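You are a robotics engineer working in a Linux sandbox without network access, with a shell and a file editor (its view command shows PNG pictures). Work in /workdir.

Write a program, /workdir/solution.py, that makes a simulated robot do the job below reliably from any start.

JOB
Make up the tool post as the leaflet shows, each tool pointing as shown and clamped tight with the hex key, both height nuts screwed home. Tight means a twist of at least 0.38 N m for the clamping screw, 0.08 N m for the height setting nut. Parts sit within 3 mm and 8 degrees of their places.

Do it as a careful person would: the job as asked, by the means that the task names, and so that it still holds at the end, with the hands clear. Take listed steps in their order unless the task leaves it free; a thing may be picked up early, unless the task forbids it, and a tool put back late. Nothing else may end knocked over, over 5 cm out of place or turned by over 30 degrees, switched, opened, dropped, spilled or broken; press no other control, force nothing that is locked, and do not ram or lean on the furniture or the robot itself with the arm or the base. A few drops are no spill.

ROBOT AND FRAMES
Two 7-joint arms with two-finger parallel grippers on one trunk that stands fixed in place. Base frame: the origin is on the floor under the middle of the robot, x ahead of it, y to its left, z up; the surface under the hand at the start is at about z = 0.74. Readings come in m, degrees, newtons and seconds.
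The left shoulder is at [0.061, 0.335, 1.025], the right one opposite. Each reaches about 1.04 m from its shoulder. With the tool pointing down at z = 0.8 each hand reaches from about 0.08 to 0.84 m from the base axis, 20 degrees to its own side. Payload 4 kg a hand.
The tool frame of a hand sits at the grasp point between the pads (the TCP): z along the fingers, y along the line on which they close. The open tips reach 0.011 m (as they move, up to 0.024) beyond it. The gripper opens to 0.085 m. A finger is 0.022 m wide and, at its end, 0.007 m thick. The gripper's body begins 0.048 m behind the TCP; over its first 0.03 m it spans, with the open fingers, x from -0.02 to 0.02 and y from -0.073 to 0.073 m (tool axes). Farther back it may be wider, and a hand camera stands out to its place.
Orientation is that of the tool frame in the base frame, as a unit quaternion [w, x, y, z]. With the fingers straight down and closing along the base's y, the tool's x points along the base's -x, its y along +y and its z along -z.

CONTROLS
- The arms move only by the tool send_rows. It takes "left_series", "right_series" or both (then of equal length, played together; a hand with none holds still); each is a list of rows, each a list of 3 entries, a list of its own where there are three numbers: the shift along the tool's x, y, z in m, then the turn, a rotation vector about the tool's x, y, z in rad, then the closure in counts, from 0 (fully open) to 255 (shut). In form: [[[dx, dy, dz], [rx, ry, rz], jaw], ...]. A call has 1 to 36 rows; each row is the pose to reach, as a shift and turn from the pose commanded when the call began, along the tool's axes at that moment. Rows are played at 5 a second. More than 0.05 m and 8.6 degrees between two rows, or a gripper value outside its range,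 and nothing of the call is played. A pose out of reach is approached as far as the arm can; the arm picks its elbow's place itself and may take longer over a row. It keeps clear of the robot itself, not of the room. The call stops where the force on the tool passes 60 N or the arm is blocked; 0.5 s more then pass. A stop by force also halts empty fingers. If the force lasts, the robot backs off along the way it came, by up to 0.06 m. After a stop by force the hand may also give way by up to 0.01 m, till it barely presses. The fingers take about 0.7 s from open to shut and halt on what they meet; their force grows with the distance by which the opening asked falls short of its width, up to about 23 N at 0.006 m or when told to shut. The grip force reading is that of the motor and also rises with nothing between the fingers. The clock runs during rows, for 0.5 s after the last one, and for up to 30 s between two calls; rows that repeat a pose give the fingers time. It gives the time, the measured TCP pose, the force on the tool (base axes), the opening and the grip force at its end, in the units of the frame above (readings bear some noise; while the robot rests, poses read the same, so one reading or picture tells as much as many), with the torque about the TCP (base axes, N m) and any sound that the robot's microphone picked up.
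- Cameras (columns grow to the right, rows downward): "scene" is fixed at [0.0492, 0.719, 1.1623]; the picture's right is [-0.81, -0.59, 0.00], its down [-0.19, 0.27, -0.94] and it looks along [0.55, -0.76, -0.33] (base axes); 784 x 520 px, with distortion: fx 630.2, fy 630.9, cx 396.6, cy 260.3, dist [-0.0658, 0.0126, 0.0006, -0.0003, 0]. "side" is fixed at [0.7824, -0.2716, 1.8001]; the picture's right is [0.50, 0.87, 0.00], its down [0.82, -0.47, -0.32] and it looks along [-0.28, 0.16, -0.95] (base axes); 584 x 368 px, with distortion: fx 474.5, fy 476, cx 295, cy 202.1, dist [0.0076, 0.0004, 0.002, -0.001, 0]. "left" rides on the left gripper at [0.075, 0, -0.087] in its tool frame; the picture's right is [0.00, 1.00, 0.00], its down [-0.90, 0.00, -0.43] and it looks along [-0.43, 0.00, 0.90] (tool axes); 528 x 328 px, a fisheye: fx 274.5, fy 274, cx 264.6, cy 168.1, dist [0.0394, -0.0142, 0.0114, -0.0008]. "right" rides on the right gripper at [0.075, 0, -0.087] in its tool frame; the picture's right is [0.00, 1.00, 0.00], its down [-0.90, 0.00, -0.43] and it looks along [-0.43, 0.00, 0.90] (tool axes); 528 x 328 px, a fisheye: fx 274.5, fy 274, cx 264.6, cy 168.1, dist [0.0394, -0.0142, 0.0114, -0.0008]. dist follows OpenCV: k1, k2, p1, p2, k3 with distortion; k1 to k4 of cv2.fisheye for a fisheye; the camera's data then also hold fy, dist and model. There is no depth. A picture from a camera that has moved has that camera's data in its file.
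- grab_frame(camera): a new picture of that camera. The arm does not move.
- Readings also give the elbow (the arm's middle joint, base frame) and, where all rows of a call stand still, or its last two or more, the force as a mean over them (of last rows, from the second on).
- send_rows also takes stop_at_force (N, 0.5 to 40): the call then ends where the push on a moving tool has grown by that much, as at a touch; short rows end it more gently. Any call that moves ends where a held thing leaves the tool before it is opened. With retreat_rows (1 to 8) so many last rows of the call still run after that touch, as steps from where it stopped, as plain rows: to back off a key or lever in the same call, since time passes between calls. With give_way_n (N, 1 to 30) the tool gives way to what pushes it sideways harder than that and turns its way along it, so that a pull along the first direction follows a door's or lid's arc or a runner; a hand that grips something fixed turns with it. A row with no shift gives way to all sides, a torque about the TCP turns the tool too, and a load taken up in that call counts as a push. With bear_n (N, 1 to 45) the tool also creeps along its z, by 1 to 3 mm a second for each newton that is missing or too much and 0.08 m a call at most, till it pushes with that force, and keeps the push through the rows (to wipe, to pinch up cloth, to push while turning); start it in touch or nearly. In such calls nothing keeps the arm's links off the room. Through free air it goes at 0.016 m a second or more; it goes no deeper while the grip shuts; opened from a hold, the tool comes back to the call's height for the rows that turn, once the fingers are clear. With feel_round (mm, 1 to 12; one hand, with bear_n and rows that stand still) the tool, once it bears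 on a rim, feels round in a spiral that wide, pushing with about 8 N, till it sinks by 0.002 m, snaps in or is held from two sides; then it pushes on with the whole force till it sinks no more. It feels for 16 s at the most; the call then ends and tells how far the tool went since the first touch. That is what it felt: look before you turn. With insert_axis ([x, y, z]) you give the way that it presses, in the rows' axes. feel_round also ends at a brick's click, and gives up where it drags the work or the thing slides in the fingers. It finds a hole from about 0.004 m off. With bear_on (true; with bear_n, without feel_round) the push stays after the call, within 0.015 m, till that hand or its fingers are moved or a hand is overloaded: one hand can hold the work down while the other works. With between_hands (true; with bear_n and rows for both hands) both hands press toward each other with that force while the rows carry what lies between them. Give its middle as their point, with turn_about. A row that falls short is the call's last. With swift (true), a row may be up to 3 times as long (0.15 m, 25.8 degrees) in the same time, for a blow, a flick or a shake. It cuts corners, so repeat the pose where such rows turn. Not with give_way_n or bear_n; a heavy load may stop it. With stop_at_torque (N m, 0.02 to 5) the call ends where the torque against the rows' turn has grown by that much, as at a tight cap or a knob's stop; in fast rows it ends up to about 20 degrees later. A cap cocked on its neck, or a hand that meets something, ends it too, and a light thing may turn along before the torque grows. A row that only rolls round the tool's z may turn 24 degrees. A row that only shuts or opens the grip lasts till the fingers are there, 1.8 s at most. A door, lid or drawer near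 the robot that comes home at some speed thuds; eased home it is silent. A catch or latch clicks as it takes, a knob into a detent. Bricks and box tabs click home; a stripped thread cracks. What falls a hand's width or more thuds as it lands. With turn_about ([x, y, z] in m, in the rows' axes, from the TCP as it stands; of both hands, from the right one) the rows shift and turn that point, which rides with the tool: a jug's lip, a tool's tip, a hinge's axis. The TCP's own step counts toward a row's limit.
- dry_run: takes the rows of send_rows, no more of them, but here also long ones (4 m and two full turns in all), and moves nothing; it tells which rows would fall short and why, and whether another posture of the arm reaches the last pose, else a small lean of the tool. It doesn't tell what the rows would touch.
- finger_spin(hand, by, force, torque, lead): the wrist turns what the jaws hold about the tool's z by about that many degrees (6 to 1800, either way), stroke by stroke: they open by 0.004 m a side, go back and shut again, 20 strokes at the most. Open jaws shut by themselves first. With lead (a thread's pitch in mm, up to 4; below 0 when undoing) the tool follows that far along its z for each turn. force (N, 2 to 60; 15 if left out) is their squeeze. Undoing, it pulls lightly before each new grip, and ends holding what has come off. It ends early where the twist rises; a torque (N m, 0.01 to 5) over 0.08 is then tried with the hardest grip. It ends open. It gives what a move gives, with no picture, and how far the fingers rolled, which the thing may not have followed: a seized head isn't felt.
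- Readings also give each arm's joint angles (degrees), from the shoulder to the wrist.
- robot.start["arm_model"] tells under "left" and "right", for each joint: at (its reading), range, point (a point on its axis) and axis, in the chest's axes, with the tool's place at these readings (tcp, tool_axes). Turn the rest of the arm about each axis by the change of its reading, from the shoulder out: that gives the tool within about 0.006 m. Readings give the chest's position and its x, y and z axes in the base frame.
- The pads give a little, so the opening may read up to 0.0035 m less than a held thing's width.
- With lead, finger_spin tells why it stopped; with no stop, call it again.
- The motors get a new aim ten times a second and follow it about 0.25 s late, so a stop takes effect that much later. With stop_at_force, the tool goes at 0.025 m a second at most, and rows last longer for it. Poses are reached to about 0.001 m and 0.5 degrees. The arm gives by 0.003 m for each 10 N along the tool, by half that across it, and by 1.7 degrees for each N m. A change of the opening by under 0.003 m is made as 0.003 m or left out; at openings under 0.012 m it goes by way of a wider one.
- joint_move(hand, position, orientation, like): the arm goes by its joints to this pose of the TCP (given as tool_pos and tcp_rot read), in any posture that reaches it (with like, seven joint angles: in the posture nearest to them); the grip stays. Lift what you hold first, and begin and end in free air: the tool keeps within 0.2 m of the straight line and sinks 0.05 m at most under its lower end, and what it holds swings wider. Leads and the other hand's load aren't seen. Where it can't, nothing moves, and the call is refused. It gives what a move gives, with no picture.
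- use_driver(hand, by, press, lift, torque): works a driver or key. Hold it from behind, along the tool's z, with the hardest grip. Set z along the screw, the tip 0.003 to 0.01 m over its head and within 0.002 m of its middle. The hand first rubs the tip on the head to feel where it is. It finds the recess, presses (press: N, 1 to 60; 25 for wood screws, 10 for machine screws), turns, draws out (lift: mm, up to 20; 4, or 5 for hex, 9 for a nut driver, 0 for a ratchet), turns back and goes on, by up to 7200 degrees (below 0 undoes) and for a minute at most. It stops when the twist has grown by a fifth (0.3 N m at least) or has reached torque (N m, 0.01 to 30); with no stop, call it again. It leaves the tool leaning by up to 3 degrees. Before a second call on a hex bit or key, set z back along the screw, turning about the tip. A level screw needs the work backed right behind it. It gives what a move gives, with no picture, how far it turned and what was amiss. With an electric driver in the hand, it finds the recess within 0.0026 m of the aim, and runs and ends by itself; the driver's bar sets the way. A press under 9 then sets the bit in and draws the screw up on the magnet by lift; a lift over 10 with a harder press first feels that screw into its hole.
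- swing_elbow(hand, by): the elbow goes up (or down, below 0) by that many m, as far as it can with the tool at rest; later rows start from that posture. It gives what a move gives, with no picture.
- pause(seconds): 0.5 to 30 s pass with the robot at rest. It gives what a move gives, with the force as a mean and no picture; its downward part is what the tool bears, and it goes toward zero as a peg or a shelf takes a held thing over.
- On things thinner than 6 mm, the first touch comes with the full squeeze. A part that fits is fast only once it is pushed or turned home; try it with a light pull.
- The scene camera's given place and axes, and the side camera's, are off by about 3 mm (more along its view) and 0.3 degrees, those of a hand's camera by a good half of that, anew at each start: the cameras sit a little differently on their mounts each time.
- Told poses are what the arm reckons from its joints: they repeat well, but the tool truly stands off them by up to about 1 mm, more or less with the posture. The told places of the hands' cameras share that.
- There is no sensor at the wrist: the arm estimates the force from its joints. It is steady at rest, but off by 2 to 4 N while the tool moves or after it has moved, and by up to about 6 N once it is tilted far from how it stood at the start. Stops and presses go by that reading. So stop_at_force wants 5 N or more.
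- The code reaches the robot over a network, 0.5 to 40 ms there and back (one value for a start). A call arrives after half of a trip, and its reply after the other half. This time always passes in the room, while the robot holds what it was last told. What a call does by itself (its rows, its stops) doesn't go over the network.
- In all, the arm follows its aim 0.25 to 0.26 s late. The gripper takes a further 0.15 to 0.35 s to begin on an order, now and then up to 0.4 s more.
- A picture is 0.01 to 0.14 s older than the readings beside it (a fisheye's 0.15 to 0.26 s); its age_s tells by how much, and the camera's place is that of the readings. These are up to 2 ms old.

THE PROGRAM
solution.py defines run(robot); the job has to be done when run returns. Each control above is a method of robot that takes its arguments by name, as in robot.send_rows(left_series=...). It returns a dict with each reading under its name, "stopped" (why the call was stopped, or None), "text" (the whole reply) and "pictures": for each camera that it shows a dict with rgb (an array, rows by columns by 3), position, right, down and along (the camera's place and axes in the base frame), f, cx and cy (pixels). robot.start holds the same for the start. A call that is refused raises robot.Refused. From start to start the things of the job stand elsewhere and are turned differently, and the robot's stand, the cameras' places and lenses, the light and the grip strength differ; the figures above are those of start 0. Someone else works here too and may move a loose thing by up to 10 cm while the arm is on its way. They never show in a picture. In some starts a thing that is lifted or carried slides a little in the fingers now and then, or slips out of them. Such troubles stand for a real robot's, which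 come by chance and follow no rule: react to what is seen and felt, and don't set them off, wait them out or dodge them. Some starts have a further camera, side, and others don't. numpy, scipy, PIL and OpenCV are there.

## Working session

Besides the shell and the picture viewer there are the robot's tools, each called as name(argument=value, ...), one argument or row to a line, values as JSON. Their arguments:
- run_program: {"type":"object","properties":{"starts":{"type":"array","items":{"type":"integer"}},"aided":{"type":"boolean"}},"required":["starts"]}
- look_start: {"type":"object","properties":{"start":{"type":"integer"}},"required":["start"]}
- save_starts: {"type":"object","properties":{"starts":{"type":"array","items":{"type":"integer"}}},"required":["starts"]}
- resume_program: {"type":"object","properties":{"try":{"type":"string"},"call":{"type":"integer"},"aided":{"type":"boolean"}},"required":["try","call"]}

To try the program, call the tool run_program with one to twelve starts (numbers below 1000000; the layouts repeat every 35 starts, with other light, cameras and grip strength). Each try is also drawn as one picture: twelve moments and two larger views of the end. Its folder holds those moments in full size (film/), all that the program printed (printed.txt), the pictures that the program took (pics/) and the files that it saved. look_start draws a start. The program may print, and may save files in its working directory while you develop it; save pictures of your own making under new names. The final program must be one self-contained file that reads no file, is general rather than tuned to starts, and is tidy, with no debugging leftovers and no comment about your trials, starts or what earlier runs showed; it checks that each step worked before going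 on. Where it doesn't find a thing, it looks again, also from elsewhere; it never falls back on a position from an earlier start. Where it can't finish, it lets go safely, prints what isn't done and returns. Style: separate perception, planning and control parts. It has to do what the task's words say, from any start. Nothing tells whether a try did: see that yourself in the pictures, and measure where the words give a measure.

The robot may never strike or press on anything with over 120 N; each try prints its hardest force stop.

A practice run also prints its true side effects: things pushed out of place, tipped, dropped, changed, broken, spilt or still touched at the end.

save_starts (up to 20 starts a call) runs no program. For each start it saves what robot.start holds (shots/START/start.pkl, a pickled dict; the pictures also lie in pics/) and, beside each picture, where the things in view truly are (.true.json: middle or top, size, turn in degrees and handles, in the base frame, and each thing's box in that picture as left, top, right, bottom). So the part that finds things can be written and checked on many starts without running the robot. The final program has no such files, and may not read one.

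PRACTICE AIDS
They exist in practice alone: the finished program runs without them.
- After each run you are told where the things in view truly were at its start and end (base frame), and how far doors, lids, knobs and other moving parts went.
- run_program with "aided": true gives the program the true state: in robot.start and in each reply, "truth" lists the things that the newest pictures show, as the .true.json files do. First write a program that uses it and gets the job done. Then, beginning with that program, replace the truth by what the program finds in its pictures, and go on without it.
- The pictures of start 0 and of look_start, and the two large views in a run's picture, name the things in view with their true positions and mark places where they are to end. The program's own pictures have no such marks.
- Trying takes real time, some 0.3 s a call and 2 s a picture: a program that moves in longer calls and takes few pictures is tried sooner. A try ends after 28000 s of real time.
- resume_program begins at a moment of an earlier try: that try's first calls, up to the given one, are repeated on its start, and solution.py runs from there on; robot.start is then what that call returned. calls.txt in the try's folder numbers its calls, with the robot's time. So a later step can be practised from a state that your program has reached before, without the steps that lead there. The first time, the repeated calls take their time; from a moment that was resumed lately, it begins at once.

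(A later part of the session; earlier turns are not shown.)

```bash
cd /workdir; cat src/35_world* src/40_reach* src/42_terrain* src/44_grasps* src/46_plan*
```

```text
class World:
    """What is known of the bench and the things on it."""

    def __init__(self, bench):
        self.bench, self.front = bench, None
        self.block, self.leaflet, self.fixtures, self.parts = None, None, [], []
        self.home = None    # where the block stood at first

    def lacking(self):
        return {kind: kind.count - sum(part.kind is kind for part in self.parts) for kind in KINDS}

    def bounds(self):
        """The corners of the part of the bench that belongs to the job."""
        return self.home[:3, 3] - [0.3, 0.55, 0], self.home[:3, 3] + [0.26, 0.55, 0]

    def move_block(self, T):
        for part in self.parts:
            if part.seat:
                part.T = T @ inverse(self.block.T) @ part.T
        self.block.T = T

    def track_block(self, view):
        """Follow small moves of the block; tells whether the picture shows it."""
        block = Body(BLOCK, self.block.T)
        refit(block, [view], (2, 2, 0.01), (0.01, 0.01, 1), self.parts, (6, 4, 2.5, 1.5), slack=0.2)
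        self.block.match = block.match
        if block.match > 0.45:
            self.move_block(block.T)
        return block.match > 0.45

    @property
    def rest(self):
        return next((body for body in self.fixtures if body.shape is REST), None)

    def bodies(self, but=()):
        return [b for b in (self.block, *self.fixtures, *self.parts) if b and b not in but]

    def obstacles(self, but=()):
        return self.bodies(but) + ([self.leaflet, Body(LEAFLET_STAND, self.leaflet.T)] if self.leaflet else [])

    def blind_areas(self):
        """The leaflet and the floor before the bench, where no part is to be looked for."""
        areas = [np.array([(self.front + 0.003 - x, y, self.bench) for x, y in ((0, -1), (0, 1), (0.4, 1), (0.4, -1))])]
        if self.leaflet:
            areas.append(apply(self.leaflet.T, [up * LEAFLET_UP + y * Y for up, y in (
                (-0.002, -0.218), (-0.002, 0.218), (0.3, 0.218), (0.3, -0.218))]))
        return areas

    def around(self, offset, half):
        """Cells of the bench about a spot given from the block."""
        cells = self.block.T[:3, 3] + offset + grid_points((-half, half), (-half, half), 0.003, 0).reshape(-1, 3)
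        cells[:, 2] = self.bench
        return cells

    def find_block(self, views, near):
        relief = Relief(views, self.bench, near - 0.16, near + 0.16)
        cells = near + grid_points((-0.04, 0.04), (-0.04, 0.04), 0.002, 0).reshape(-1, 3)
        block = find_fixture(relief, views, BLOCK, cells, range(-30, 31))
        if block:
            self.move_block(shifted(block.T, (self.block.T - block.T)[2, 3] * Z))
        return block is not None

    def find_fixtures(self, views):
        middle = self.block.T[:3, 3]
        relief = Relief(views, self.bench, middle - [0.33, 0.45, 0], middle + [0.33, 0.45, 0])
        self.front = relief.front_edge(middle[0] - 0.2)
        boards = [find_fixture(relief, views, BOARDS[side], self.around([-0.05, side * 0.245, 0], 0.07), range(-25, 26),
                               [self.block]) for side in BOTH]
        self.fixtures = [board for board in boards if board]
        cells = relief.cells([BOARD_TOP], WOOD, -1)
        cells = cells[(cells[:, 0] > self.front) & outside(cells, self.bodies(), 0.02)]
        rest = find_fixture(relief, views, REST, cells, range(180), self.bodies()) if len(cells) else None
        self.fixtures += [rest] if rest else []
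        self.leaflet = find_fixture(relief, views, LEAFLET, self.around([0.17, 0, 0], 0.1), range(-25, 26), self.bodies())

    def find_parts(self, wanted, views, low, high, but=()):
        return find_parts(wanted, views, self.bodies(but), self.bench, np.maximum(low[:2], [self.front, -1]), high,
                          self.blind_areas())


def calibrate(block, views):
    """Fit the block and the camera's seat on the hand to views of the block from several sides."""
    block_moves, seat = Freedom(block.T, (5, 5, 0.7), (0.1, 0.1, 3)), Freedom(None, (1.5, 1.5, 2.5), 0.3)
    adjust([Link(block, view, [block_moves], [seat, Freedom(None, 0.3, 0.03)]) for view in views], (7, 5, 3, 2, 1.5))
    return seat.local
# ======================================================================================================
# Planning
# ======================================================================================================

DOWN = np.diag([-1.0, 1.0, -1.0])
CAMERA = pose([0.075, 0, -0.087], frame([-0.43, 0, 0.903], [-0.903, 0, -0.43]))


class Reach:
    """What an arm can reach with its elbow up."""

    def __init__(self, model, chest):
        points, tool_z = np.array(model['point']), np.array(model['tool_axes'][2])
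        self.shoulder = chest + points[1]
        self.upper, self.fore = np.linalg.norm(points[3] - points[1]), np.linalg.norm(points[5] - points[3])
        self.hand = np.linalg.norm(np.array(model['tcp']) - points[5])
        self.roll_sign = np.sign(np.dot(model['axis'][6], tool_z))

    def posture(self, poses):
        """Distance from shoulder to wrist, bend of the wrist and roll of the last joint, for poses of the tool."""
        T = np.asarray(poses)
        z = T[..., :3, 2]
        span = T[..., :3, 3] - self.hand * z - self.shoulder
        length = np.linalg.norm(span, axis=-1, keepdims=True)
        along = span / length
        a = (self.upper ** 2 - self.fore ** 2 + length ** 2) / (2 * length)
        elbow = a * along + np.sqrt((self.upper ** 2 - a ** 2).clip(0)) * unit(Z - along * along[..., 2:])
        forearm = unit(span - elbow)
        hinge = np.cross(z, forearm)
        bend = np.degrees(np.arccos((forearm * z).sum(-1).clip(-1, 1)))
        roll = np.degrees(np.arctan2((hinge * T[..., :3, 0]).sum(-1), (hinge * T[..., :3, 1]).sum(-1)))
        return length[..., 0], bend, roll

    def slack(self, poses):
        """How much farther the arm could stretch."""
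        return self.upper + self.fore - self.posture(poses)[0]

    def strain(self, poses, roll=None):
        """0 for an easy pose, growing towards the arm's limits, infinite beyond them."""
        length, bend, own_roll = self.posture(poses)
        roll = own_roll if roll is None else roll
        slack = self.upper + self.fore - length
        nearness = np.array([(0.06 - slack) / 0.052, (0.45 - length) / 0.13, (bend - 95) / 17, (45 - bend) / 27,
                             (abs(roll) - 110) / 58]).clip(0)
        return np.where(nearness.max(0) > 1, np.inf, (nearness ** 2).sum(0))

    def line(self, start, goal, roll, step=0.045, turn=8.0):
        """Poses on a straight way, rolling the way round that the last joint (now at `roll`) allows."""
        leans = [swing(-Z, T[:3, 2]) for T in (start, goal)]
        yaws = [heading(-(spin(-lean) @ T[:3, 0])) for lean, T in zip(leans, (start, goal))]
        short = wrap(yaws[1] - yaws[0])
        best = None
        for by in (short, short - math.copysign(360, short)):
            sweep = abs(by) + math.degrees(np.linalg.norm(leans[1] - leans[0]))
            n = max(1, math.ceil(np.linalg.norm(goal[:3, 3] - start[:3, 3]) / step), math.ceil(sweep / turn))
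            poses = [pose(start[:3, 3] + t * (goal - start)[:3, 3],
                          spin(leans[0] + t * (leans[1] - leans[0])) @ rot(Z, yaws[0] + t * by) @ DOWN)
                     for t in np.arange(n + 1) / n]
            rolls = np.unwrap(np.r_[roll, self.posture(poses)[2]], period=360)[1:]
            if best is None or abs(rolls[-1]) < abs(best[1][-1]):
                best = poses[1:], rolls[1:]
            if abs(rolls[-1]) < 180:
                break
        return best


def camera_pose(target, azimuth, dip, distance):
    """Tool pose whose camera looks at the target, facing that azimuth and dipped so far below the level."""
    along = rot(Z, azimuth) @ rot(Y, dip)
    return pose(np.asarray(target) - distance * along[:, 0], frame(along[:, 0], along[:, 2])) @ inverse(CAMERA)




SLACK = 0.007    # by how much the fingers open beyond a part's width, at the least


@functools.cache
def hand_points(width):
    """Points on the fingers and on the rest of the hand, in the tool frame, at an opening in whole millimetres."""
    shape = hand_shape(width)
    fingers = np.vstack([np.vstack([s.skin(0.0025), s.edges(0.001)[0]]) for s in shape.solids[:4]])
    return fingers, shape.skin[shape.skin[:, 2] < (tip_reach(width) - 33) * MM]


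class Terrain:
    """How high things stand over each spot of the bench, plain and widened by some margins."""

    ORIGIN, SIZE, MARGINS = np.array([0.15, -0.75]), (1000, 1500), (1, 3, 6, 12)

    def __init__(self, bodies, bench):
        self.bench = bench
        self.top = np.full(self.SIZE, bench, np.float32)
        for body in bodies:
            for solid in body.shape.solids:
                self._raise(solid, body.T)
        self.wide = {m: cv2.dilate(self.top, cv2.getStructuringElement(cv2.MORPH_ELLIPSE, (2 * m + 1,) * 2))
                     for m in self.MARGINS}

    def _raise(self, solid, T):
        cells = (apply(T, solid.corners)[:, :2] - self.ORIGIN) / MM
        (x0, y0), (x1, y1) = np.clip([cells.min(0), cells.max(0) + 2], 0, self.SIZE).astype(int)
        planes = solid.planes @ inverse(T)
        slope = np.where(abs(planes[:, 2]) < 1e-4, 1e-4, planes[:, 2])
        spots = np.stack(np.meshgrid(np.arange(x0, x1), np.arange(y0, y1), indexing='ij'), -1) * MM + self.ORIGIN
        heights = -(spots @ planes[:, :2].T + planes[:, 3]) / slope
        top, bottom = heights[..., slope > 0].min(-1), heights[..., slope < 0].max(-1)
        self.top[x0:x1, y0:y1] = np.maximum(self.top[x0:x1, y0:y1], np.where(top > bottom, top, 0))

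    def gap(self, points, margin):
        """How far the lowest of the points is above the things within so many millimetres of it."""
        i, j = np.round((points[..., :2] - self.ORIGIN) / MM).astype(int).reshape(-1, 2).T
        return (points[..., 2].ravel() - self.wide[margin].take(i * self.SIZE[1] + j, mode='clip')).min()

    def crowding(self, T, *widths):
        """0 if the hand stands free at these openings, more as things come near, infinite if it would touch them."""
        fingers, hand = (apply(T, np.vstack(p)) for p in zip(*[hand_points(round(w / MM)) for w in widths]))
        if self.gap(fingers, 1) < 0.0006 or self.gap(hand, 3) < 0.003:
            return np.inf
        return (2.0 * (self.gap(fingers, 3) < 0.0006) + 0.5 * (self.gap(fingers, 6) < 0.0006)
                + 2.0 * (self.gap(hand, 6) < 0.005) + 0.5 * (self.gap(hand, 12) < 0.01))

    def free_spots(self, low, high, radius, count):
        """Level spots well apart, on the bench or on a board, with at least so much room about them."""
        (x0, y0), (x1, y1) = np.clip((np.array([low[:2], high[:2]]) - self.ORIGIN) / MM, 0, self.SIZE).astype(int)
        top, spots = self.top[x0:x1, y0:y1], []
        room = np.max([cv2.distanceTransform(np.pad(abs(top - self.bench - floor * MM) < MM, 1).astype(np.uint8),
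                                             cv2.DIST_L2, 5)[1:-1, 1:-1] for floor in (0, BOARD_TOP)], 0) * MM
        while len(spots) < count and room.max() > radius:
            i, j = np.unravel_index(room.argmax(), room.shape)
            spots.append(np.r_[self.ORIGIN + np.array([x0 + i, y0 + j]) * MM, top[i, j]])
            cv2.circle(room, (int(j), int(i)), 90, 0, -1)
        return spots


def load_of(arm, width=None):
    """Points on the hand, also at a new opening, and on what it holds, in the tool frame."""
    hands = [points for w in {arm.width, width or 0.0} for points in hand_points(round(w / MM))]
    return np.vstack([thin(np.vstack(hands), 0.008), apply(arm.grip, arm.held.shape.skin) if arm.held else np.zeros((0, 3))])


def plan_route(arm, goal, terrain, width=None):
    """Legs that take the hand and its load up, over and down to the goal; None if there is no such way."""
    load = load_of(arm, width)
    far = np.linalg.norm((goal - arm.T)[:2, 3]) > 0.06 or np.abs(goal - arm.T)[:3, :3].max() > 0.5
    home = pose([0.42, arm.sign * 0.24, 1.0], rot(Z, arm.sign * 150) @ DOWN)

    def above(T, lowest):
        T = shifted(T, max(0.0, lowest - apply(T, load)[:, 2].min()) * Z)
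        for _ in range(8):
            if arm.reach.slack(T) < 0.009:
                T = shifted(T, 0.003 * unit((arm.reach.shoulder - T[:3, 3]) * [1, 1, 0]))
        return T

    for detour, height in itertools.product((False, True), (0.08, 0.11, 0.14, 0.18) if far else (0, 0.04, 0.08, 0.11, 0.14)):
        stops = [above(arm.T, terrain.bench + height), *[home] * detour, above(goal, terrain.bench + height)]
        roll, clear = arm.roll, True
        for a, b in zip(stops, stops[1:]):
            poses, rolls = arm.reach.line(a, b, roll, 0.015, 8)
            roll = rolls[-1]
            clear = (clear and arm.reach.slack(poses).min() > 0.004 and arm.reach.posture(poses)[1].max() < 117
                     and terrain.gap(np.array([apply(T, load) for T in [a, *poses]]), 12) > 0.012)
        if clear:
            return [*stops, goal]
    return None


class Grasp:
    """A way to hold a part: the tool's pose in the part's frame, the opening, and how poor a hold it is.

    The point of the part lies `aside` from the middle of the pads and `depth` behind their tips. A grasp that can bring
    the part to its place has a `lead`: the shift from that place at which the fingers must let go.
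    """

    def __init__(self, point, closing, approach, width, aside, depth, cost, lead):
        R = frame(approach, closing)
        self.point, self.width, self.cost = np.array(point) * MM, width * MM, cost
        self.T = pose(self.point - MM * (aside * R[:, 0] + (tip_reach(width) - depth) * R[:, 2]), R)
        self.lead = None if lead is None else pose(np.array(lead) * MM)


def pinches(point, closing, approach, width, pads, cost=0.0, lead=None):
    """Grasps at one point, with the hand either way round. Each of the pads is (pitch, aside, depth)."""
    return [Grasp(point, sign * closing, rot(closing, pitch) @ approach, width, sign * aside, depth,
                  cost + (pitch / 70) ** 2 + 0.4 * max(0.0, 5.5 - depth), lead)
            for pitch, aside, depth in pads for sign in BOTH]


def either_way(*pads):
    return [(sign * pitch, sign * aside, depth) for pitch, aside, depth in pads for sign in BOTH]


GRASPS = {
    PLUNGERS: [*pinches((-5, 0, 8), Y, -Z, 15.8, [(0, -6, 6.3)], lead=(-12, 0, 0)),
               *pinches((0, 0, 11), Y, -Z, 15.8, [(0, 0, 8), (20, 0, 5.5), (35, 3, 5.5)]),
               *pinches((3, 0, 11), Y, -Z, 15.8, [(45, 0, 4)]),
               *pinches((5, 0, 8), Y, -X, 15.8, [(0, 0, 8)]),
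               *pinches((0, 0, 11), X, -Z, 19.8, [(0, 0, 8), (25, 0, 5)])],
    SPINDLES: [*pinches((0, 0, 41), Y, -Z, 13.9, [(0, 0, 6), (20, -3, 6)], lead=(0, 0, 2)),
               *pinches((0, 0, 38.5), Y, -Z, 13.9, [(67, -6.5, 5), (82, -6, 8)], lead=(0, 0, 4)),
               *pinches((0, 0, 30), Y, -Z, 21.4, [(37, 4, 6), (52, 4, 6)], 2.0, lead=(0, 0, 4)),
               *pinches((0, 0, 14), Y, Z, 13.9, [(0, 0, 6), (-50, -3, 4), (-98, 0, 6)], 1.0),
               *pinches((0, 0, 22), rot(Y, -8) @ Z, rot(Y, -8) @ -X, 44, [(0, 0, 7)], 1.5)],
    HOLDERS: [*[grasp for yaw, cost in ((0, 0.0), (45, 0.7), (90, 0.7), (135, 0.7)) for grasp in pinches(
                  (STUD_X, 0, 49), level(yaw), -Z, 7.3, [(0, 0, 6.5), *either_way((18, 0, 6))], cost, lead=(0, 0, 8))],
              *[grasp for s in BOTH for grasp in (
                  *pinches((0, s * 27, 26), X, -Z, 35, [(0, 0, 14), (-s * 45, 0, 12)], 2.0),
                  *pinches((0, s * 30, 19), X, -s * Y, 35, [(0, 0, 14)], 2.0),
                  *[g for t in BOTH for g in pinches((t * 7, s * 27, 19), Z, -t * X, 37.5, [(0, 0, 12), (s * t * 45, 0, 12)], 2.0)])]],
    TOOLS: [*[grasp for x, lead in ((29, 25), (-34, -36)) for z, depth in ((7, 5.5), (9, 4.5))
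              for grasp in pinches((x, 0, z), Y, -Z, 11.8, [(0, 0, depth)], lead=(lead, 0, 1.3))],
            *[grasp for roll in (0, 90, 180, 270) for x in (-42, -3, 38) for grasp in pinches(
                np.array([x, 0, 6]) + rot(X, roll) @ Z, rot(X, roll) @ Y, rot(X, roll) @ -Z, 11.9,
                [(0, 0, 5.5), *either_way((25, 7, 4.2))], abs(x) / 60)]],
    SCREWS: [*pinches((0, 0, 26), Y, -Z, 13, [(0, 0, 5)], lead=(0, 0, 0)),
             *pinches((0, 0, 24), Y, -Z, 13, [(37, 7, 3.9), (52, 6, 3.6), (67, 3, 3.7), (82, -1, 5.5)], lead=(0, 0, 1)),
             *pinches((0, 0, 8), Y, Z, 7.5, [(0, 0, 5), (-50, -8, 2.5)], 1.0),
             *pinches((0, 0, 14), rot(Y, -8) @ Z, rot(Y, -8) @ -X, 28.3, [(0, 0, 4.2)], 1.5)],
    NUTS: [*pinches((0, 0, 26), Y, -Z, 21.8, [(0, 0, 7)], lead=(0, 0, 0)),
           *pinches((0, 0, 25), Y, -Z, 21.8, [(20, 2, 6), (38, 4, 7), (53, 4, 7), (68, 3, 7), (98, 0, 8)]),
           *pinches((0, 0, 2), Y, Z, 29.5, [(0, 0, 8), (-40, -3, 7)], 1.0),
           *pinches((0, 0, 15.5), Z, -X, 31, [(0, 0, 8)], 1.5)],
    KEYS: [Grasp((0, 0, 91.7), -Y, X, 6, 0, 15, 0.0, (0, 0, 0)),
           *[grasp for s in BOTH for z, cost in ((32, 0.0), (18, 0.7), (46, 0.7)) for grasp in (
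               *pinches((0, 0, z), X, s * Y, 6.9, [(0, 0, 6), *either_way((25, 3, 5))], cost),
               *pinches((0, 0, z), X, s * Y, 6.9, [(0, 0, 2)], cost))]]}

# The ways in which a part may be put down between two grasps.
RESTS = {PLUNGERS: [np.eye(3)], SPINDLES: [np.eye(3), rot(Y, -82)], TOOLS: [np.eye(3)], SCREWS: [rot(Y, -82)],
         HOLDERS: [np.eye(3), rot(X, 90), rot(X, -90)], NUTS: [np.eye(3), rot(Y, -98)], KEYS: []}

# The free room that each needs about its middle for that.
FOOTPRINTS = {PLUNGERS: 0.025, SPINDLES: 0.032, TOOLS: 0.058, SCREWS: 0.03, HOLDERS: 0.052, NUTS: 0.03, KEYS: 0.06}


def labellings(kind, T):
    """The poses that stand for the same lie of a part; those of a turned part start with its y axis level."""
    if kind.tints is not SILVER:
        return T @ np.array(kind.twins)
    if kind.round or abs(T[2, 2]) < 0.8:
        T = T @ pose(rotation=rot(Z, heading(T[2, :3])))
    return T @ np.array([pose(rotation=rot(Z, a)) for a in range(0, 360, 30 if kind.round else 60)])


@functools.cache
def hands_apart(first, second):
    """Whether two hands can hold a part at once in these grasps, and each can come and go."""
    points = thin(np.vstack(hand_points(round(first.width / MM) + 14)), 0.006)
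    shape = hand_shape(round(second.width / MM) + 14)
    return all(shape.depth(apply(pose(b * Z) @ inverse(second.T) @ first.T @ pose(-a * Z), points)).min() > 0.006
               for a, b in ((0, 0), (0.03, 0), (0, 0.03), (0.06, 0), (0, 0.06)))


def meeting(giver, first, taker, second, bench):
    """The cost of a hand-over, and the pose in the air at which the part goes most easily from one grasp to the other."""
    if not hands_apart(first, second):
        return np.inf, None
    across = giver.sign * (second.T - first.T)[:3, 2]
    middle = (first.T + second.T)[:3, 3] / 2
    angles = np.array(list(itertools.product(range(0, 360, 15), (0, -20, 20), (0, -25, 25))))
    rotations = Rotation.from_euler('yxz', angles, degrees=True).as_matrix() @ frame(Y, X) @ frame(across, [3, 5, 7]).T
    poses = np.array([pose([x, 0, bench + 0.24] - R @ middle, R) for x in (0.4, 0.5) for R in rotations])
    costs = np.tile((angles[:, 1:] ** 2).sum(1) / 2000, 2)
    for arm, grasp in ((giver, first), (taker, second)):
        tools = poses @ grasp.T
        costs = costs + arm.reach.strain(tools) + arm.reach.strain(tools @ pose(-0.06 * Z))
        costs[(tools[:, 2, 2] > 0.05) | (arm.sign * tools[:, 1, 2] > -0.3)] = np.inf
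    return costs.min(), poses[costs.argmin()]


class Goal:
    """Poses at any of which a part is wanted, the grasps that may bring it there, with their leads, and maybe the arm."""

    def __init__(self, places, leads, arm=None):
        self.places, self.leads, self.arm = places, leads, arm


def fitting_leads(kind):
    return {grasp: grasp.lead for grasp in GRASPS[kind] if grasp.lead is not None}


def resting_leads(kind):
    return dict.fromkeys(GRASPS[kind], np.eye(4))


def resting_places(kind, spots):
    return [shifted(resting(kind.shape, rot(Z, yaw) @ rotation, 0), spot)
            for spot in spots for rotation in RESTS[kind] for yaw in range(0, 360, 30)]


Step = collections.namedtuple('Step', 'action arm grasp T')


class Planner:
    """The cheapest chain of picking, putting down and handing over that takes a part to its goal.

    The graph's nodes are holds (an arm and a grasp) and stands (the part's pose now, its places, and free spots). Its
    edges start with hopeful costs, and are checked for room only once a shortest path runs over them.
    """

    PUT, PASS = 5.0, 6.0

    def __init__(self, arms, terrain, part, goal, spots):
        self.terrain, self.kind, self.goal, self.failures = terrain, part.kind, goal, part.failures
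        self.holds = [(arm, grasp) for arm in arms for grasp in GRASPS[part.kind]]
        self.stands = [part.T, *goal.places, *resting_places(part.kind, spots)]
        self.first_spot = 1 + len(goal.places)
        self.twins = np.array([labellings(part.kind, T) for T in self.stands])
        self.twins[1:self.first_spot] = np.array(goal.places)[:, None]
        self.strains = np.array([self._strains(arm, grasp) for arm, grasp in self.holds])
        holder = next((arm for arm in arms if arm.held is part), None)
        self.source = self.holds.index((holder, holder.grasp)) if holder else len(self.holds)
        self.checked = {}

    def _tools(self, grasp, stand):
        lead = self.goal.leads.get(grasp, np.eye(4)) if 0 < stand < self.first_spot else np.eye(4)
        return self.twins[stand] @ lead @ grasp.T

    def _strains(self, arm, grasp):
        tools = self.twins @ grasp.T
        tools[1:self.first_spot] = [self._tools(grasp, stand) for stand in range(1, self.first_spot)]
        possible = (tools[..., 2, 2] < -0.1) & (abs(tools[..., 2, 1]) < 0.55)
        possible[1:self.first_spot, 1:] = False
        possible[1:self.first_spot] &= grasp in self.goal.leads and self.goal.arm in (None, arm)
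        possible[self.first_spot:] &= tools[self.first_spot:, :, 2, 2] < -0.45
        strains = np.full(possible.shape, np.inf)
        strains[possible] = arm.reach.strain(tools[possible]) + 2 * abs(tools[possible][:, 2, 1])
        return strains

    def _check_stand(self, hold, stand):
        grasp, tools, best = self.holds[hold][1], self._tools(self.holds[hold][1], stand), (np.inf, None)
        for twin in np.argsort(self.strains[hold, stand]):
            if self.strains[hold, stand, twin] < best[0]:
                cost = self.strains[hold, stand, twin] + self.terrain.crowding(tools[twin], grasp.width, grasp.width + SLACK)
                best = min(best, (cost, self.twins[stand, twin]), key=lambda item: item[0])
        return best

    def _may_pass(self, first, second):
        return (first[0] is not second[0] and np.linalg.norm(first[1].point - second[1].point) > 0.04
                and first[1].T[:3, 2] @ second[1].T[:3, 2] < 0.6 and self.kind in (TOOLS, KEYS))

    def solve(self):
        """The cost and the steps; an infinite cost and no steps if there is no way."""
        n, m = len(self.holds), len(self.stands)
        tolls, extras = np.full((2, n + m, n + m), np.inf)
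        tolls[n:, :n] = [0.01 + grasp.cost + 3 * self.failures[grasp] for _, grasp in self.holds]
        tolls[n + 1:n + self.first_spot] = np.inf
        tolls[:n, n + 1:] = np.where(np.arange(1, m) < self.first_spot, 0.01, self.PUT)
        tolls[:n, :n] = [[self.PASS + b[1].cost if self._may_pass(a, b) else np.inf for b in self.holds] for a in self.holds]
        extras[:n, n:], extras[n:, :n], extras[:n, :n] = self.strains.min(2), self.strains.min(2).T, 0
        for hold, stand in np.argwhere(np.isfinite(extras[:n, n:n + self.first_spot])):
            self._check(hold, n + stand, extras)
        for _ in range(1500):
            costs, before = csgraph.dijkstra(csgraph.csgraph_from_dense(tolls + extras, null_value=np.inf),
                                             indices=self.source, return_predecessors=True)
            path = [n + 1 + costs[n + 1:n + self.first_spot].argmin()]
            if np.isinf(costs[path[0]]):
                break
            while path[0] != self.source:
                path.insert(0, before[path[0]])
            edges = list(zip(path, path[1:]))
            if not sum(self._check(*sorted(edge), extras) for edge in edges):
                return costs[path[-1]], [self._step(*edge) for edge in edges]
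        return np.inf, []

    def _check(self, hold, other, extras):
        """Find the true cost of an edge; tells whether that was still to do."""
        if (hold, other) in self.checked:
            return False
        n = len(self.holds)
        cost, self.checked[hold, other] = (self._check_stand(hold, other - n) if other >= n else
                                           meeting(*self.holds[hold], *self.holds[other], self.terrain.bench))
        extras[hold, other] = extras[other, hold] = cost
        return True

    def _step(self, source, target):
        n = len(self.holds)
        action = 'pick' if source >= n else 'pass' if target < n else 'place' if target < n + self.first_spot else 'put'
        return Step(action, *self.holds[target if target < n else source], self.checked[tuple(sorted((source, target)))])
```

```bash
cd /workdir; cat src/60_arm* src/70_crew* src/72_handling*
```

```text
# ======================================================================================================
# Control
# ======================================================================================================

SHUT = 255


class Trouble(Exception):
    """A step did not go as planned; it may be tried again after a new look."""


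class Missing(Trouble):
    """A part is not where it was last seen, or has left the fingers."""

    def __init__(self, part):
        super().__init__(f'a {part.kind.name} is not where it should be')
        self.part = part


def jaw_for(width):
    return int(np.clip(round((0.0853 - width) / 0.000335), 0, SHUT))


class Arm:
    """One arm with its gripper and camera. Every move starts from the measured pose."""

    def __init__(self, robot, side, readings):
        self.robot, self.side, self.readings = robot, side, readings
        self.sign = 1 if side == 'left' else -1
        self.reach = Reach(robot.start['arm_model'][side], np.array(robot.start['chest position']))
        self.mount = np.eye(4)
        self.jaw = jaw_for(self.width)
        self.held = None          # the part in the fingers
        self.grasp = None         # the way it is held
        self.grip = None          # its pose in the tool frame
        self.first_grip = None    # that pose as the fingers shut, or after the last slide

    def reading(self, name):
        return self.readings[f'{self.side}_{name}']

    @property
    def T(self):
        w, x, y, z = self.reading('tcp_rot')
        return pose(self.reading('tool_pos'), Rotation.from_quat([x, y, z, w]).as_matrix())

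    @property
    def width(self):
        return self.reading('width')

    @property
    def force(self):
        return np.array(self.reading('force'))

    @property
    def roll(self):
        return self.reach.roll_sign * self.reading('joint angles')[6]

    def distance(self, T):
        return np.linalg.norm((self.T - T)[:3, 3])

    def carrying(self, T):
        """The pose of the tool that puts the held part at T."""
        return T @ inverse(self.grip)

    def call(self, control, **arguments):
        try:
            reply = getattr(self.robot, control)(**arguments)
        except self.robot.Refused as refusal:
            raise Trouble(f'{control} was refused: {refusal}') from None
        self.readings.update(reply)
        if self.held:
            self.held.T = self.T @ self.grip
            if self.width < 0.4 * self.grasp.width or 'left the tool' in (reply['stopped'] or ''):
                part, self.held = self.held, None
                raise Missing(part)
        return reply

    def rows(self, poses):
        back = inverse(self.T)
        return [[(back @ T)[:3, 3].tolist(), rotvec((back @ T)[:3, :3]).tolist(), self.jaw] for T in poses]

    def play(self, poses, **options):
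        """Run through the poses; tells why the arm was stopped, if it was."""
        for first in range(0, len(poses), 36):
            if first and self.distance(poses[first - 1]) > 0.004:
                return 'the arm fell short'
            stopped = self.call('send_rows', **{f'{self.side}_series': self.rows(poses[first:first + 36])}, **options)['stopped']
            if stopped:
                return stopped
        return None

    def glide(self, goal, step=0.045, turn=7.5, rest=0, **options):
        return self.play(self.reach.line(self.T, goal, self.roll, step, turn)[0] + [goal] * rest, **options)

    def move(self, shift, step=0.01, **options):
        return self.glide(shifted(self.T, shift), step, **options)

    def push(self, goal, force, step=0.004):
        """Move on to a pose until something firm resists; gives the distance that is left."""
        left = np.inf
        for _ in range(4):
            stopped = self.glide(goal, step, 2, stop_at_force=force)
            before, left = left, self.distance(goal)
            if not stopped or left > before - MM:
                break
        return left

    def travel(self, goal, terrain, width=None):
        """Go to a pose by a free way and come to rest there; once up, the fingers take the given opening."""
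        route = plan_route(self, goal, terrain, width)
        if route is None:
            raise Trouble('there is no free way for the hand')
        for stop in route:
            if (np.abs(stop - self.T).max() > 0.002 or stop is goal) and self.glide(stop, rest=2 * (stop is goal)):
                raise Trouble('the hand met something on its way')
            if width is not None:
                self.jaw = jaw_for(width)
        if width is not None and abs(self.width - width) > 0.002:
            self.set_jaw(self.jaw)
        if self.distance(goal) > 0.004 or np.abs(self.T - goal)[:3, :3].max() > 0.04:
            raise Trouble('the hand did not get to its place')

    def set_jaw(self, jaw):
        self.jaw = jaw
        self.call('send_rows', **{f'{self.side}_series': [[[0, 0, 0], [0, 0, 0], jaw]]})

    def take(self, part, grasp):
        """Shut the fingers on a part; tells whether they have met something of its width."""
        self.set_jaw(SHUT)
        if -0.0035 < self.width - grasp.width < 0.0028:
            self.held, self.grasp = part, grasp
            self.grip = self.first_grip = inverse(self.T) @ part.T
        return self.held is part

    def release(self, slack=SLACK):
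        self.held = None
        self.set_jaw(jaw_for(self.width + slack))

    def twirl(self, degrees, **options):
        """Turn what is between the fingers, stroke by stroke; tells why that stopped, if it did."""
        self.held = None
        stopped = self.call('finger_spin', hand=self.side, by=degrees, **options)['stopped']
        self.jaw = jaw_for(self.width)
        return stopped

    def view(self, picture):
        view = View(picture, self.mount, [Body(finger_screen(round(self.width / MM)), self.T)])
        view.arm = self
        return view

    def look(self):
        return self.view(self.robot.grab_frame(camera=self.side)['pictures'][self.side])


SEEN = 0.42    # a picture shows at least this share of the edges of a thing that is there


class Scout:
    """Both arms and what they know: moving about freely, and looking for things."""

    def __init__(self, robot):
        readings = dict(robot.start)
        self.robot, self.arms = robot, [Arm(robot, side, readings) for side in ('left', 'right')]
        self.world, self.searches = World(BENCH), 0

    def other(self, arm):
        return self.arms[arm is self.arms[0]]

    def arm_near(self, point):
        return self.arms[bool(point[1] < 0)]

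    def terrain(self, but=()):
        return Terrain(self.world.obstacles([*but, *(arm.held for arm in self.arms)]), BENCH)

    def park(self, arm):
        stand = pose([0.33, arm.sign * 0.45, 1.03], rot(Z, arm.sign * 130) @ DOWN)
        if np.abs(arm.T - stand).max() > 0.02:
            arm.travel(stand, self.terrain())

    def go(self, arm, goal, width=None):
        """Bring one hand to a pose, with the other out of its way."""
        self.park(self.other(arm))
        arm.travel(goal, self.terrain(), width)

    def view_from(self, arm, choices):
        """A picture from the easiest of some poses, given with their costs; None if none is within reach."""
        width = None if arm.held else 0.08
        terrain, load = self.terrain(), load_of(arm, width)
        costs = arm.reach.strain([T for T, _ in choices]) + [cost for _, cost in choices]
        for k in np.argsort(costs)[:np.isfinite(costs).sum()]:
            T = choices[k][0]
            if terrain.gap(apply(T, load), 12) > 0.015 and plan_route(arm, T, terrain, width):
                self.go(arm, T, width)
                return arm.look()
        return None

    def close_views(self, arm, target, count, distance=0.17, facing=None):
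        """Pictures of one spot from places well apart; with `facing`, from that side of it."""
        poses = [(camera_pose(target, azimuth, dip, distance + more), abs(dip - 68) / 60 + 25 * more)
                 for azimuth in range(0, 360, 20) for dip in (45, 55, 65, 75, 90, 105, 120) for more in (0, 0.025, 0.06)]
        if facing is not None:
            poses = [(T, cost + 6 * max(0.0, 0.6 + (T @ CAMERA)[:3, 2] @ facing)) for T, cost in poses]
        views = []
        for _ in range(count):
            turns = abs(arm.reach.posture([T for T, _ in poses])[2] - arm.roll) / 400
            repeats = [sum(3 * max(0, 1 - np.linalg.norm((T @ CAMERA)[:3, 3] - view.eye) / 0.09) for view in views)
                       for T, _ in poses]
            view = self.view_from(arm, [(T, cost + turn + repeat) for (T, cost), turn, repeat in zip(poses, turns, repeats)])
            views += [view] if view else []
        return views

    def overhead_views(self, arm, spots, height):
        views = [self.view_from(arm, [(camera_pose([x, y, BENCH], azimuth, dip, height), abs(dip - 90) / 30 + (azimuth != 180))
                                      for azimuth in (180, 90, 270, 0) for dip in (60, 75, 90, 100, 110, 120)])
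                 for x, y in spots]
        return [view for view in views if view]

    def sweep(self, arm, middle, height=0.28):
        """Pictures from above of the arm's half of the bench."""
        ys = [middle[1] + arm.sign * (0.065 + 0.13 * k) for k in range(4)]
        return self.overhead_views(arm, [(middle[0] - 0.15 + 0.03 * (-1) ** k, y) for k, y in enumerate(ys[::-1])]
                                   + [(middle[0] + 0.05 - 0.03 * (-1) ** k, y) for k, y in enumerate(ys)], height)

    def survey(self):
        """Find the block, the cameras' true seats, the fixtures and the loose parts."""
        world = self.world = World(BENCH)
        pictures = [View(picture) for picture in self.robot.start['pictures'].values()]
        middle = spot_block(pictures, BENCH)
        if middle is None:
            middle = spot_block([view for arm in self.arms for view in self.overhead_views(
                arm, [(x, arm.sign * 0.1) for x in (0.5, 0.62)], 0.42)], BENCH)
        if middle is None:
            raise Trouble('the block is not to be seen')
        middle += 0.012 * X
        world.block, world.leaflet = Body(BLOCK, pose(middle)), Body(LEAFLET, pose(middle + 0.1 * X))
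        views, rounds = [], []
        for arm in self.arms:
            arm.mount = np.eye(4)
            views += self.sweep(arm, middle)
            rounds.append([self.view_from(arm, [
                (camera_pose(middle + 0.06 * Z, azimuth + aside, dip, 0.2), abs(aside) / 100 + abs(dip - 70) / 100)
                for dip in (65, 75, 85, 95, 105) for aside in (0, -20, 20)]) for azimuth in (70, 140, 220, 290)])
        if not world.find_block(views, middle):
            raise Trouble('the block is not to be seen')
        for arm, round_ in zip(self.arms, rounds):
            own = [view for view in views if view.arm is arm]
            arm.mount = calibrate(world.block, [view for view in round_ if view] + best_views(own, world.block, 2))
            for view in own:
                view.T = view.told @ arm.mount
        world.home = world.block.T
        world.find_fixtures(views)
        world.parts = world.find_parts(world.lacking(), views, *world.bounds())
        note('survey', {k.name: n for k, n in world.lacking().items() if n}, len(world.fixtures), world.block.T[:3, 3] / MM)

    def loose(self):
        return [part for part in self.world.parts if not part.seat and all(arm.held is not part for arm in self.arms)]

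    def look_over(self, views, low, high):
        """Between two corners, forget the loose parts that the views do not show, and look for all that are lacking."""
        world = self.world
        for body in world.fixtures:
            if between(body.middle, low, high):
                refit(body, best_views(views, body, 5), (1.5, 1.5, 0.01), (0.01, 0.01, 1), world.bodies([body]), (7, 4, 2.5, 1.5))
        for part in self.loose():
            others = world.bodies([part])
            if between(part.middle, low, high) and agreement(part, best_views(views, part, 4, others), others)[0] < 0.33:
                note('gone', part.kind.name, part.middle / MM)
                world.parts.remove(part)
        found = world.find_parts(world.lacking(), views, low, high)
        world.parts += found
        note('found', [(p.kind.name, p.middle / MM, round(p.match, 2)) for p in found], {k.name: n for k, n in world.lacking().items() if n})

    def search_near(self, point, radius):
        arm = self.arm_near(point)
        spots = [(point + radius / 2 * level(a))[:2] for a in (45, 135, 225, 315)]
        views = self.overhead_views(arm, spots, 0.16 + radius / 2)
        views += self.close_views(arm, np.r_[point[:2], BENCH], 2, 0.16 + radius / 2)
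        self.look_over(views, point - radius, point + radius)

    def search_all(self):
        """Look over the whole bench again, each time from other places."""
        self.searches += 1
        middle = self.world.home[:3, 3] + 0.04 * level(137 * self.searches)
        self.look_over([view for arm in self.arms for view in self.sweep(arm, middle, 0.23)], *self.world.bounds())

    def inspect(self, arm, part):
        views = self.close_views(arm, part.middle, 2)
        before = part.middle    # dev
        refine(part, views, self.world.bodies([part]), BENCH)
        note('inspect', part.kind.name, (part.middle - before) / MM, part.match, view=views[0], bodies=[part])
        if part.match < SEEN:
            raise Missing(part)
        part.views = views

    def sight(self, view):
        """Take the block's place afresh from a picture by the hand that is to work on it."""
        before = self.world.block.T    # dev
        found = self.world.track_block(view)
        note('block', (self.world.block.T - before)[:3, 3] / MM, self.world.block.match, view=view, bodies=[self.world.block, *self.world.parts])
        if not found:
            self.find_block_again(self.world.block.T[:3, 3])
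            raise Trouble('the block was not where it had been')

    def find_block_again(self, point):
        arm = self.arm_near(point)
        views = self.overhead_views(arm, [(point + [x, y, 0])[:2] for x in (-0.09, 0) for y in (-0.06, 0.06)], 0.3)
        point = spot_block(views, BENCH)
        if point is None or not self.world.find_block(views, point):
            raise Trouble('the block is not to be seen')


class Porter(Scout):
    """Fetching parts: picking, putting down, and handing over."""

    def gauge(self, arm, *views):
        """Measure how the part sits in the fingers, and notice if it has slid.

        A hand's own camera sees a long part edge on, and cannot tell that; the other hand's can.
        """
        part, views = arm.held, views or [arm.look()]
        across = views[0].arm is not arm
        others = self.world.bodies([part]) + [Body(hand_shape(round(arm.width / MM)), arm.T)] * across
        best = gauge_grip(part, arm.T, arm.grasp, arm.first_grip, views, others, play=3 if across else 1)
        if best.match < 0.65 and (across or part.kind not in (TOOLS, KEYS)):
            slid = max((gauge_grip(part, arm.T, arm.grasp, grip, views, others, play=4)
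                        for grip in slid_grips(arm.T, arm.grasp, arm.first_grip)), key=lambda fit: fit.match)
            note('slid?', best.match, slid.match)
            if slid.match > best.match + 0.12:
                best, arm.first_grip = slid, inverse(arm.T) @ slid.T
        change = inverse(arm.T) @ best.T @ inverse(arm.grip)    # dev
        note('gauge', (apply(change, apply(arm.grip, part.shape.middle)) - apply(arm.grip, part.shape.middle)) / MM, np.degrees(rotvec(change[:3, :3])), best.match, view=views[0], bodies=[best, *others[-1:]])
        part.T, part.match, arm.grip = best.T, best.match, inverse(arm.T) @ best.T

    def pick(self, arm, part, grasp):
        terrain, goal = self.terrain([part]), part.T @ grasp.T
        slack = min((0.016, 0.011, SLACK), key=lambda s: terrain.crowding(goal, grasp.width, grasp.width + s))
        up = unit(Z - goal[2, 1] * goal[:3, 1])
        part.failures[grasp] += 1
        self.go(arm, shifted(goal, 0.035 * up), grasp.width + slack)
        view, others = arm.look(), self.world.bodies([part])
        views, part.views = [view, *part.views], []
        refine(part, views, others, BENCH)
        refit(part, [view], (0.6, 0.6, 0.1), (0.1, 0.1, 1), others, (4, 2.5, 1.5), slack=0.05)
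        note('hover', (part.T @ grasp.T - goal)[:3, 3] / MM, part.match, view=view, bodies=[part])
        if part.match < 0.85 * SEEN:
            raise Missing(part)
        if arm.push(part.T @ grasp.T, 12, step=0.02) > 0.002 or not arm.take(part, grasp):
            arm.set_jaw(jaw_for(grasp.width + slack))
            arm.move(0.04 * up)
            raise Trouble(f'the fingers did not get hold of the {part.kind.name}')
        note('took', arm.width / MM, grasp.width / MM, arm.reading('grasp_force'))
        arm.play([shifted(arm.T, z * MM * Z) for z in (2, 5, 9, 13, 17, 22, 28, 38, 50, 50, 50)])
        self.gauge(arm)
        part.failures[grasp] -= 1

    def put_down(self, arm, T):
        self.go(arm, arm.carrying(shifted(T, 0.025 * Z)))
        self.gauge(arm)
        arm.glide(arm.carrying(shifted(T, 0.006 * Z)), step=0.01)
        arm.push(arm.carrying(shifted(T, -0.5 * MM * Z)), 6, step=0.002)
        arm.held.T = T
        arm.release()
        arm.play([shifted(arm.T, z * MM * Z) for z in (4, 10, 20, 40)])

    def hand_over(self, taker, grasp, T):
        giver = self.other(taker)
        part = giver.held
        self.go(giver, giver.carrying(T))
        goal = part.T @ grasp.T
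        aside = unit(np.cross(np.cross(goal[:3, 2], giver.T[:3, 2]), goal[:3, 2]))
        taker.travel(shifted(goal @ pose(-0.07 * Z), 0.05 * aside), self.terrain(), grasp.width + 0.03)
        views = [taker.look()]
        taker.glide(goal @ pose(-0.055 * Z), step=0.02, rest=2)
        self.gauge(giver, *views, taker.look())
        taker.set_jaw(jaw_for(grasp.width + 0.014))
        taker.glide(part.T @ grasp.T @ pose(-0.045 * Z), step=0.02)
        if part.match < SEEN or taker.push(part.T @ grasp.T, 12, step=0.02) > 0.002 or not taker.take(part, grasp):
            taker.set_jaw(jaw_for(grasp.width + 0.014))
            taker.glide(taker.T @ pose(-0.07 * Z), step=0.02)
            raise Trouble(f'the {part.kind.name} could not be handed over')
        note('took', taker.width / MM, grasp.width / MM, taker.force, giver.force)
        giver.release(0.014)
        giver.glide(giver.T @ pose(-0.07 * Z), step=0.02)
        self.gauge(taker)

    def free_spots(self, part, keep_clear=()):
        world = self.world
        terrain = Terrain([*world.obstacles([part]), *keep_clear], BENCH)
        middle = world.home[:3, 3]
        return terrain.free_spots([world.front, middle[1] - 0.48], middle + [0.1, 0.48, 0], FOOTPRINTS[part.kind], 10)

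    def spare(self, kind, point):
        """The part of a kind that is in a hand, or else the loose one nearest to a point."""
        for _ in range(2):
            parts = [part for part in self.world.parts if part.kind is kind and not part.seat]
            if parts:
                return min(parts, key=lambda part: np.linalg.norm(part.middle - point) + (part in self.loose()))
            self.search_all()
        raise Trouble(f'no {kind.name} is to be seen')

    def bring(self, part, goal):
        """Get a part into a grasp that can take it to its goal; gives that last step."""
        for _ in range(10):
            cost, steps = Planner(self.arms, self.terrain([part]), part, goal, self.free_spots(part)).solve()
            note('plan', part.kind.name, cost, steps=steps)
            if not steps:
                raise Trouble(f'there is no way to take hold of the {part.kind.name}')
            action, arm, grasp, T = steps[0]
            if action == 'place':
                return steps[0]
            if action == 'pass':
                self.hand_over(arm, grasp, T)
            elif action == 'put':
                self.put_down(arm, T)
            elif part.views:
                part.T = T
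                self.pick(arm, part, grasp)
            else:
                self.inspect(arm, part)
        raise Trouble(f'the {part.kind.name} did not get into the right grasp')

    def lay_aside(self, part, keep_clear=()):
        places = resting_places(part.kind, self.free_spots(part, keep_clear))
        step = self.bring(part, Goal(places, resting_leads(part.kind)))
        self.put_down(step.arm, step.T)

    def upright(self, arm, tips, width, yaws=range(0, 360, 15), but=()):
        """The easiest pose that has the fingers straight down with their tips at a point."""
        poses = [pose(tips + tip_reach(width / MM) * MM * Z, rot(Z, yaw) @ DOWN) for yaw in yaws]
        terrain = self.terrain(but)
        costs = arm.reach.strain(poses) + abs(arm.reach.posture(poses)[2] - arm.roll) / 400
        return poses[np.argmin(costs + [min(terrain.crowding(T, width), 9) for T in poses])]

    def feel_height(self, arm, top, force=8):
        """Press the shut fingers on a spot; tells by how much it stands higher than it should."""
        goal = self.upright(arm, top + 0.014 * Z, 0)
        self.go(arm, goal, 0.0)
        arm.push(shifted(goal, -0.019 * Z), force, step=0.003)
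        error = arm.T[2, 3] - goal[2, 3] + 0.014
        note('height', error / MM, arm.force)
        arm.glide(goal, step=0.01)
        return error
```

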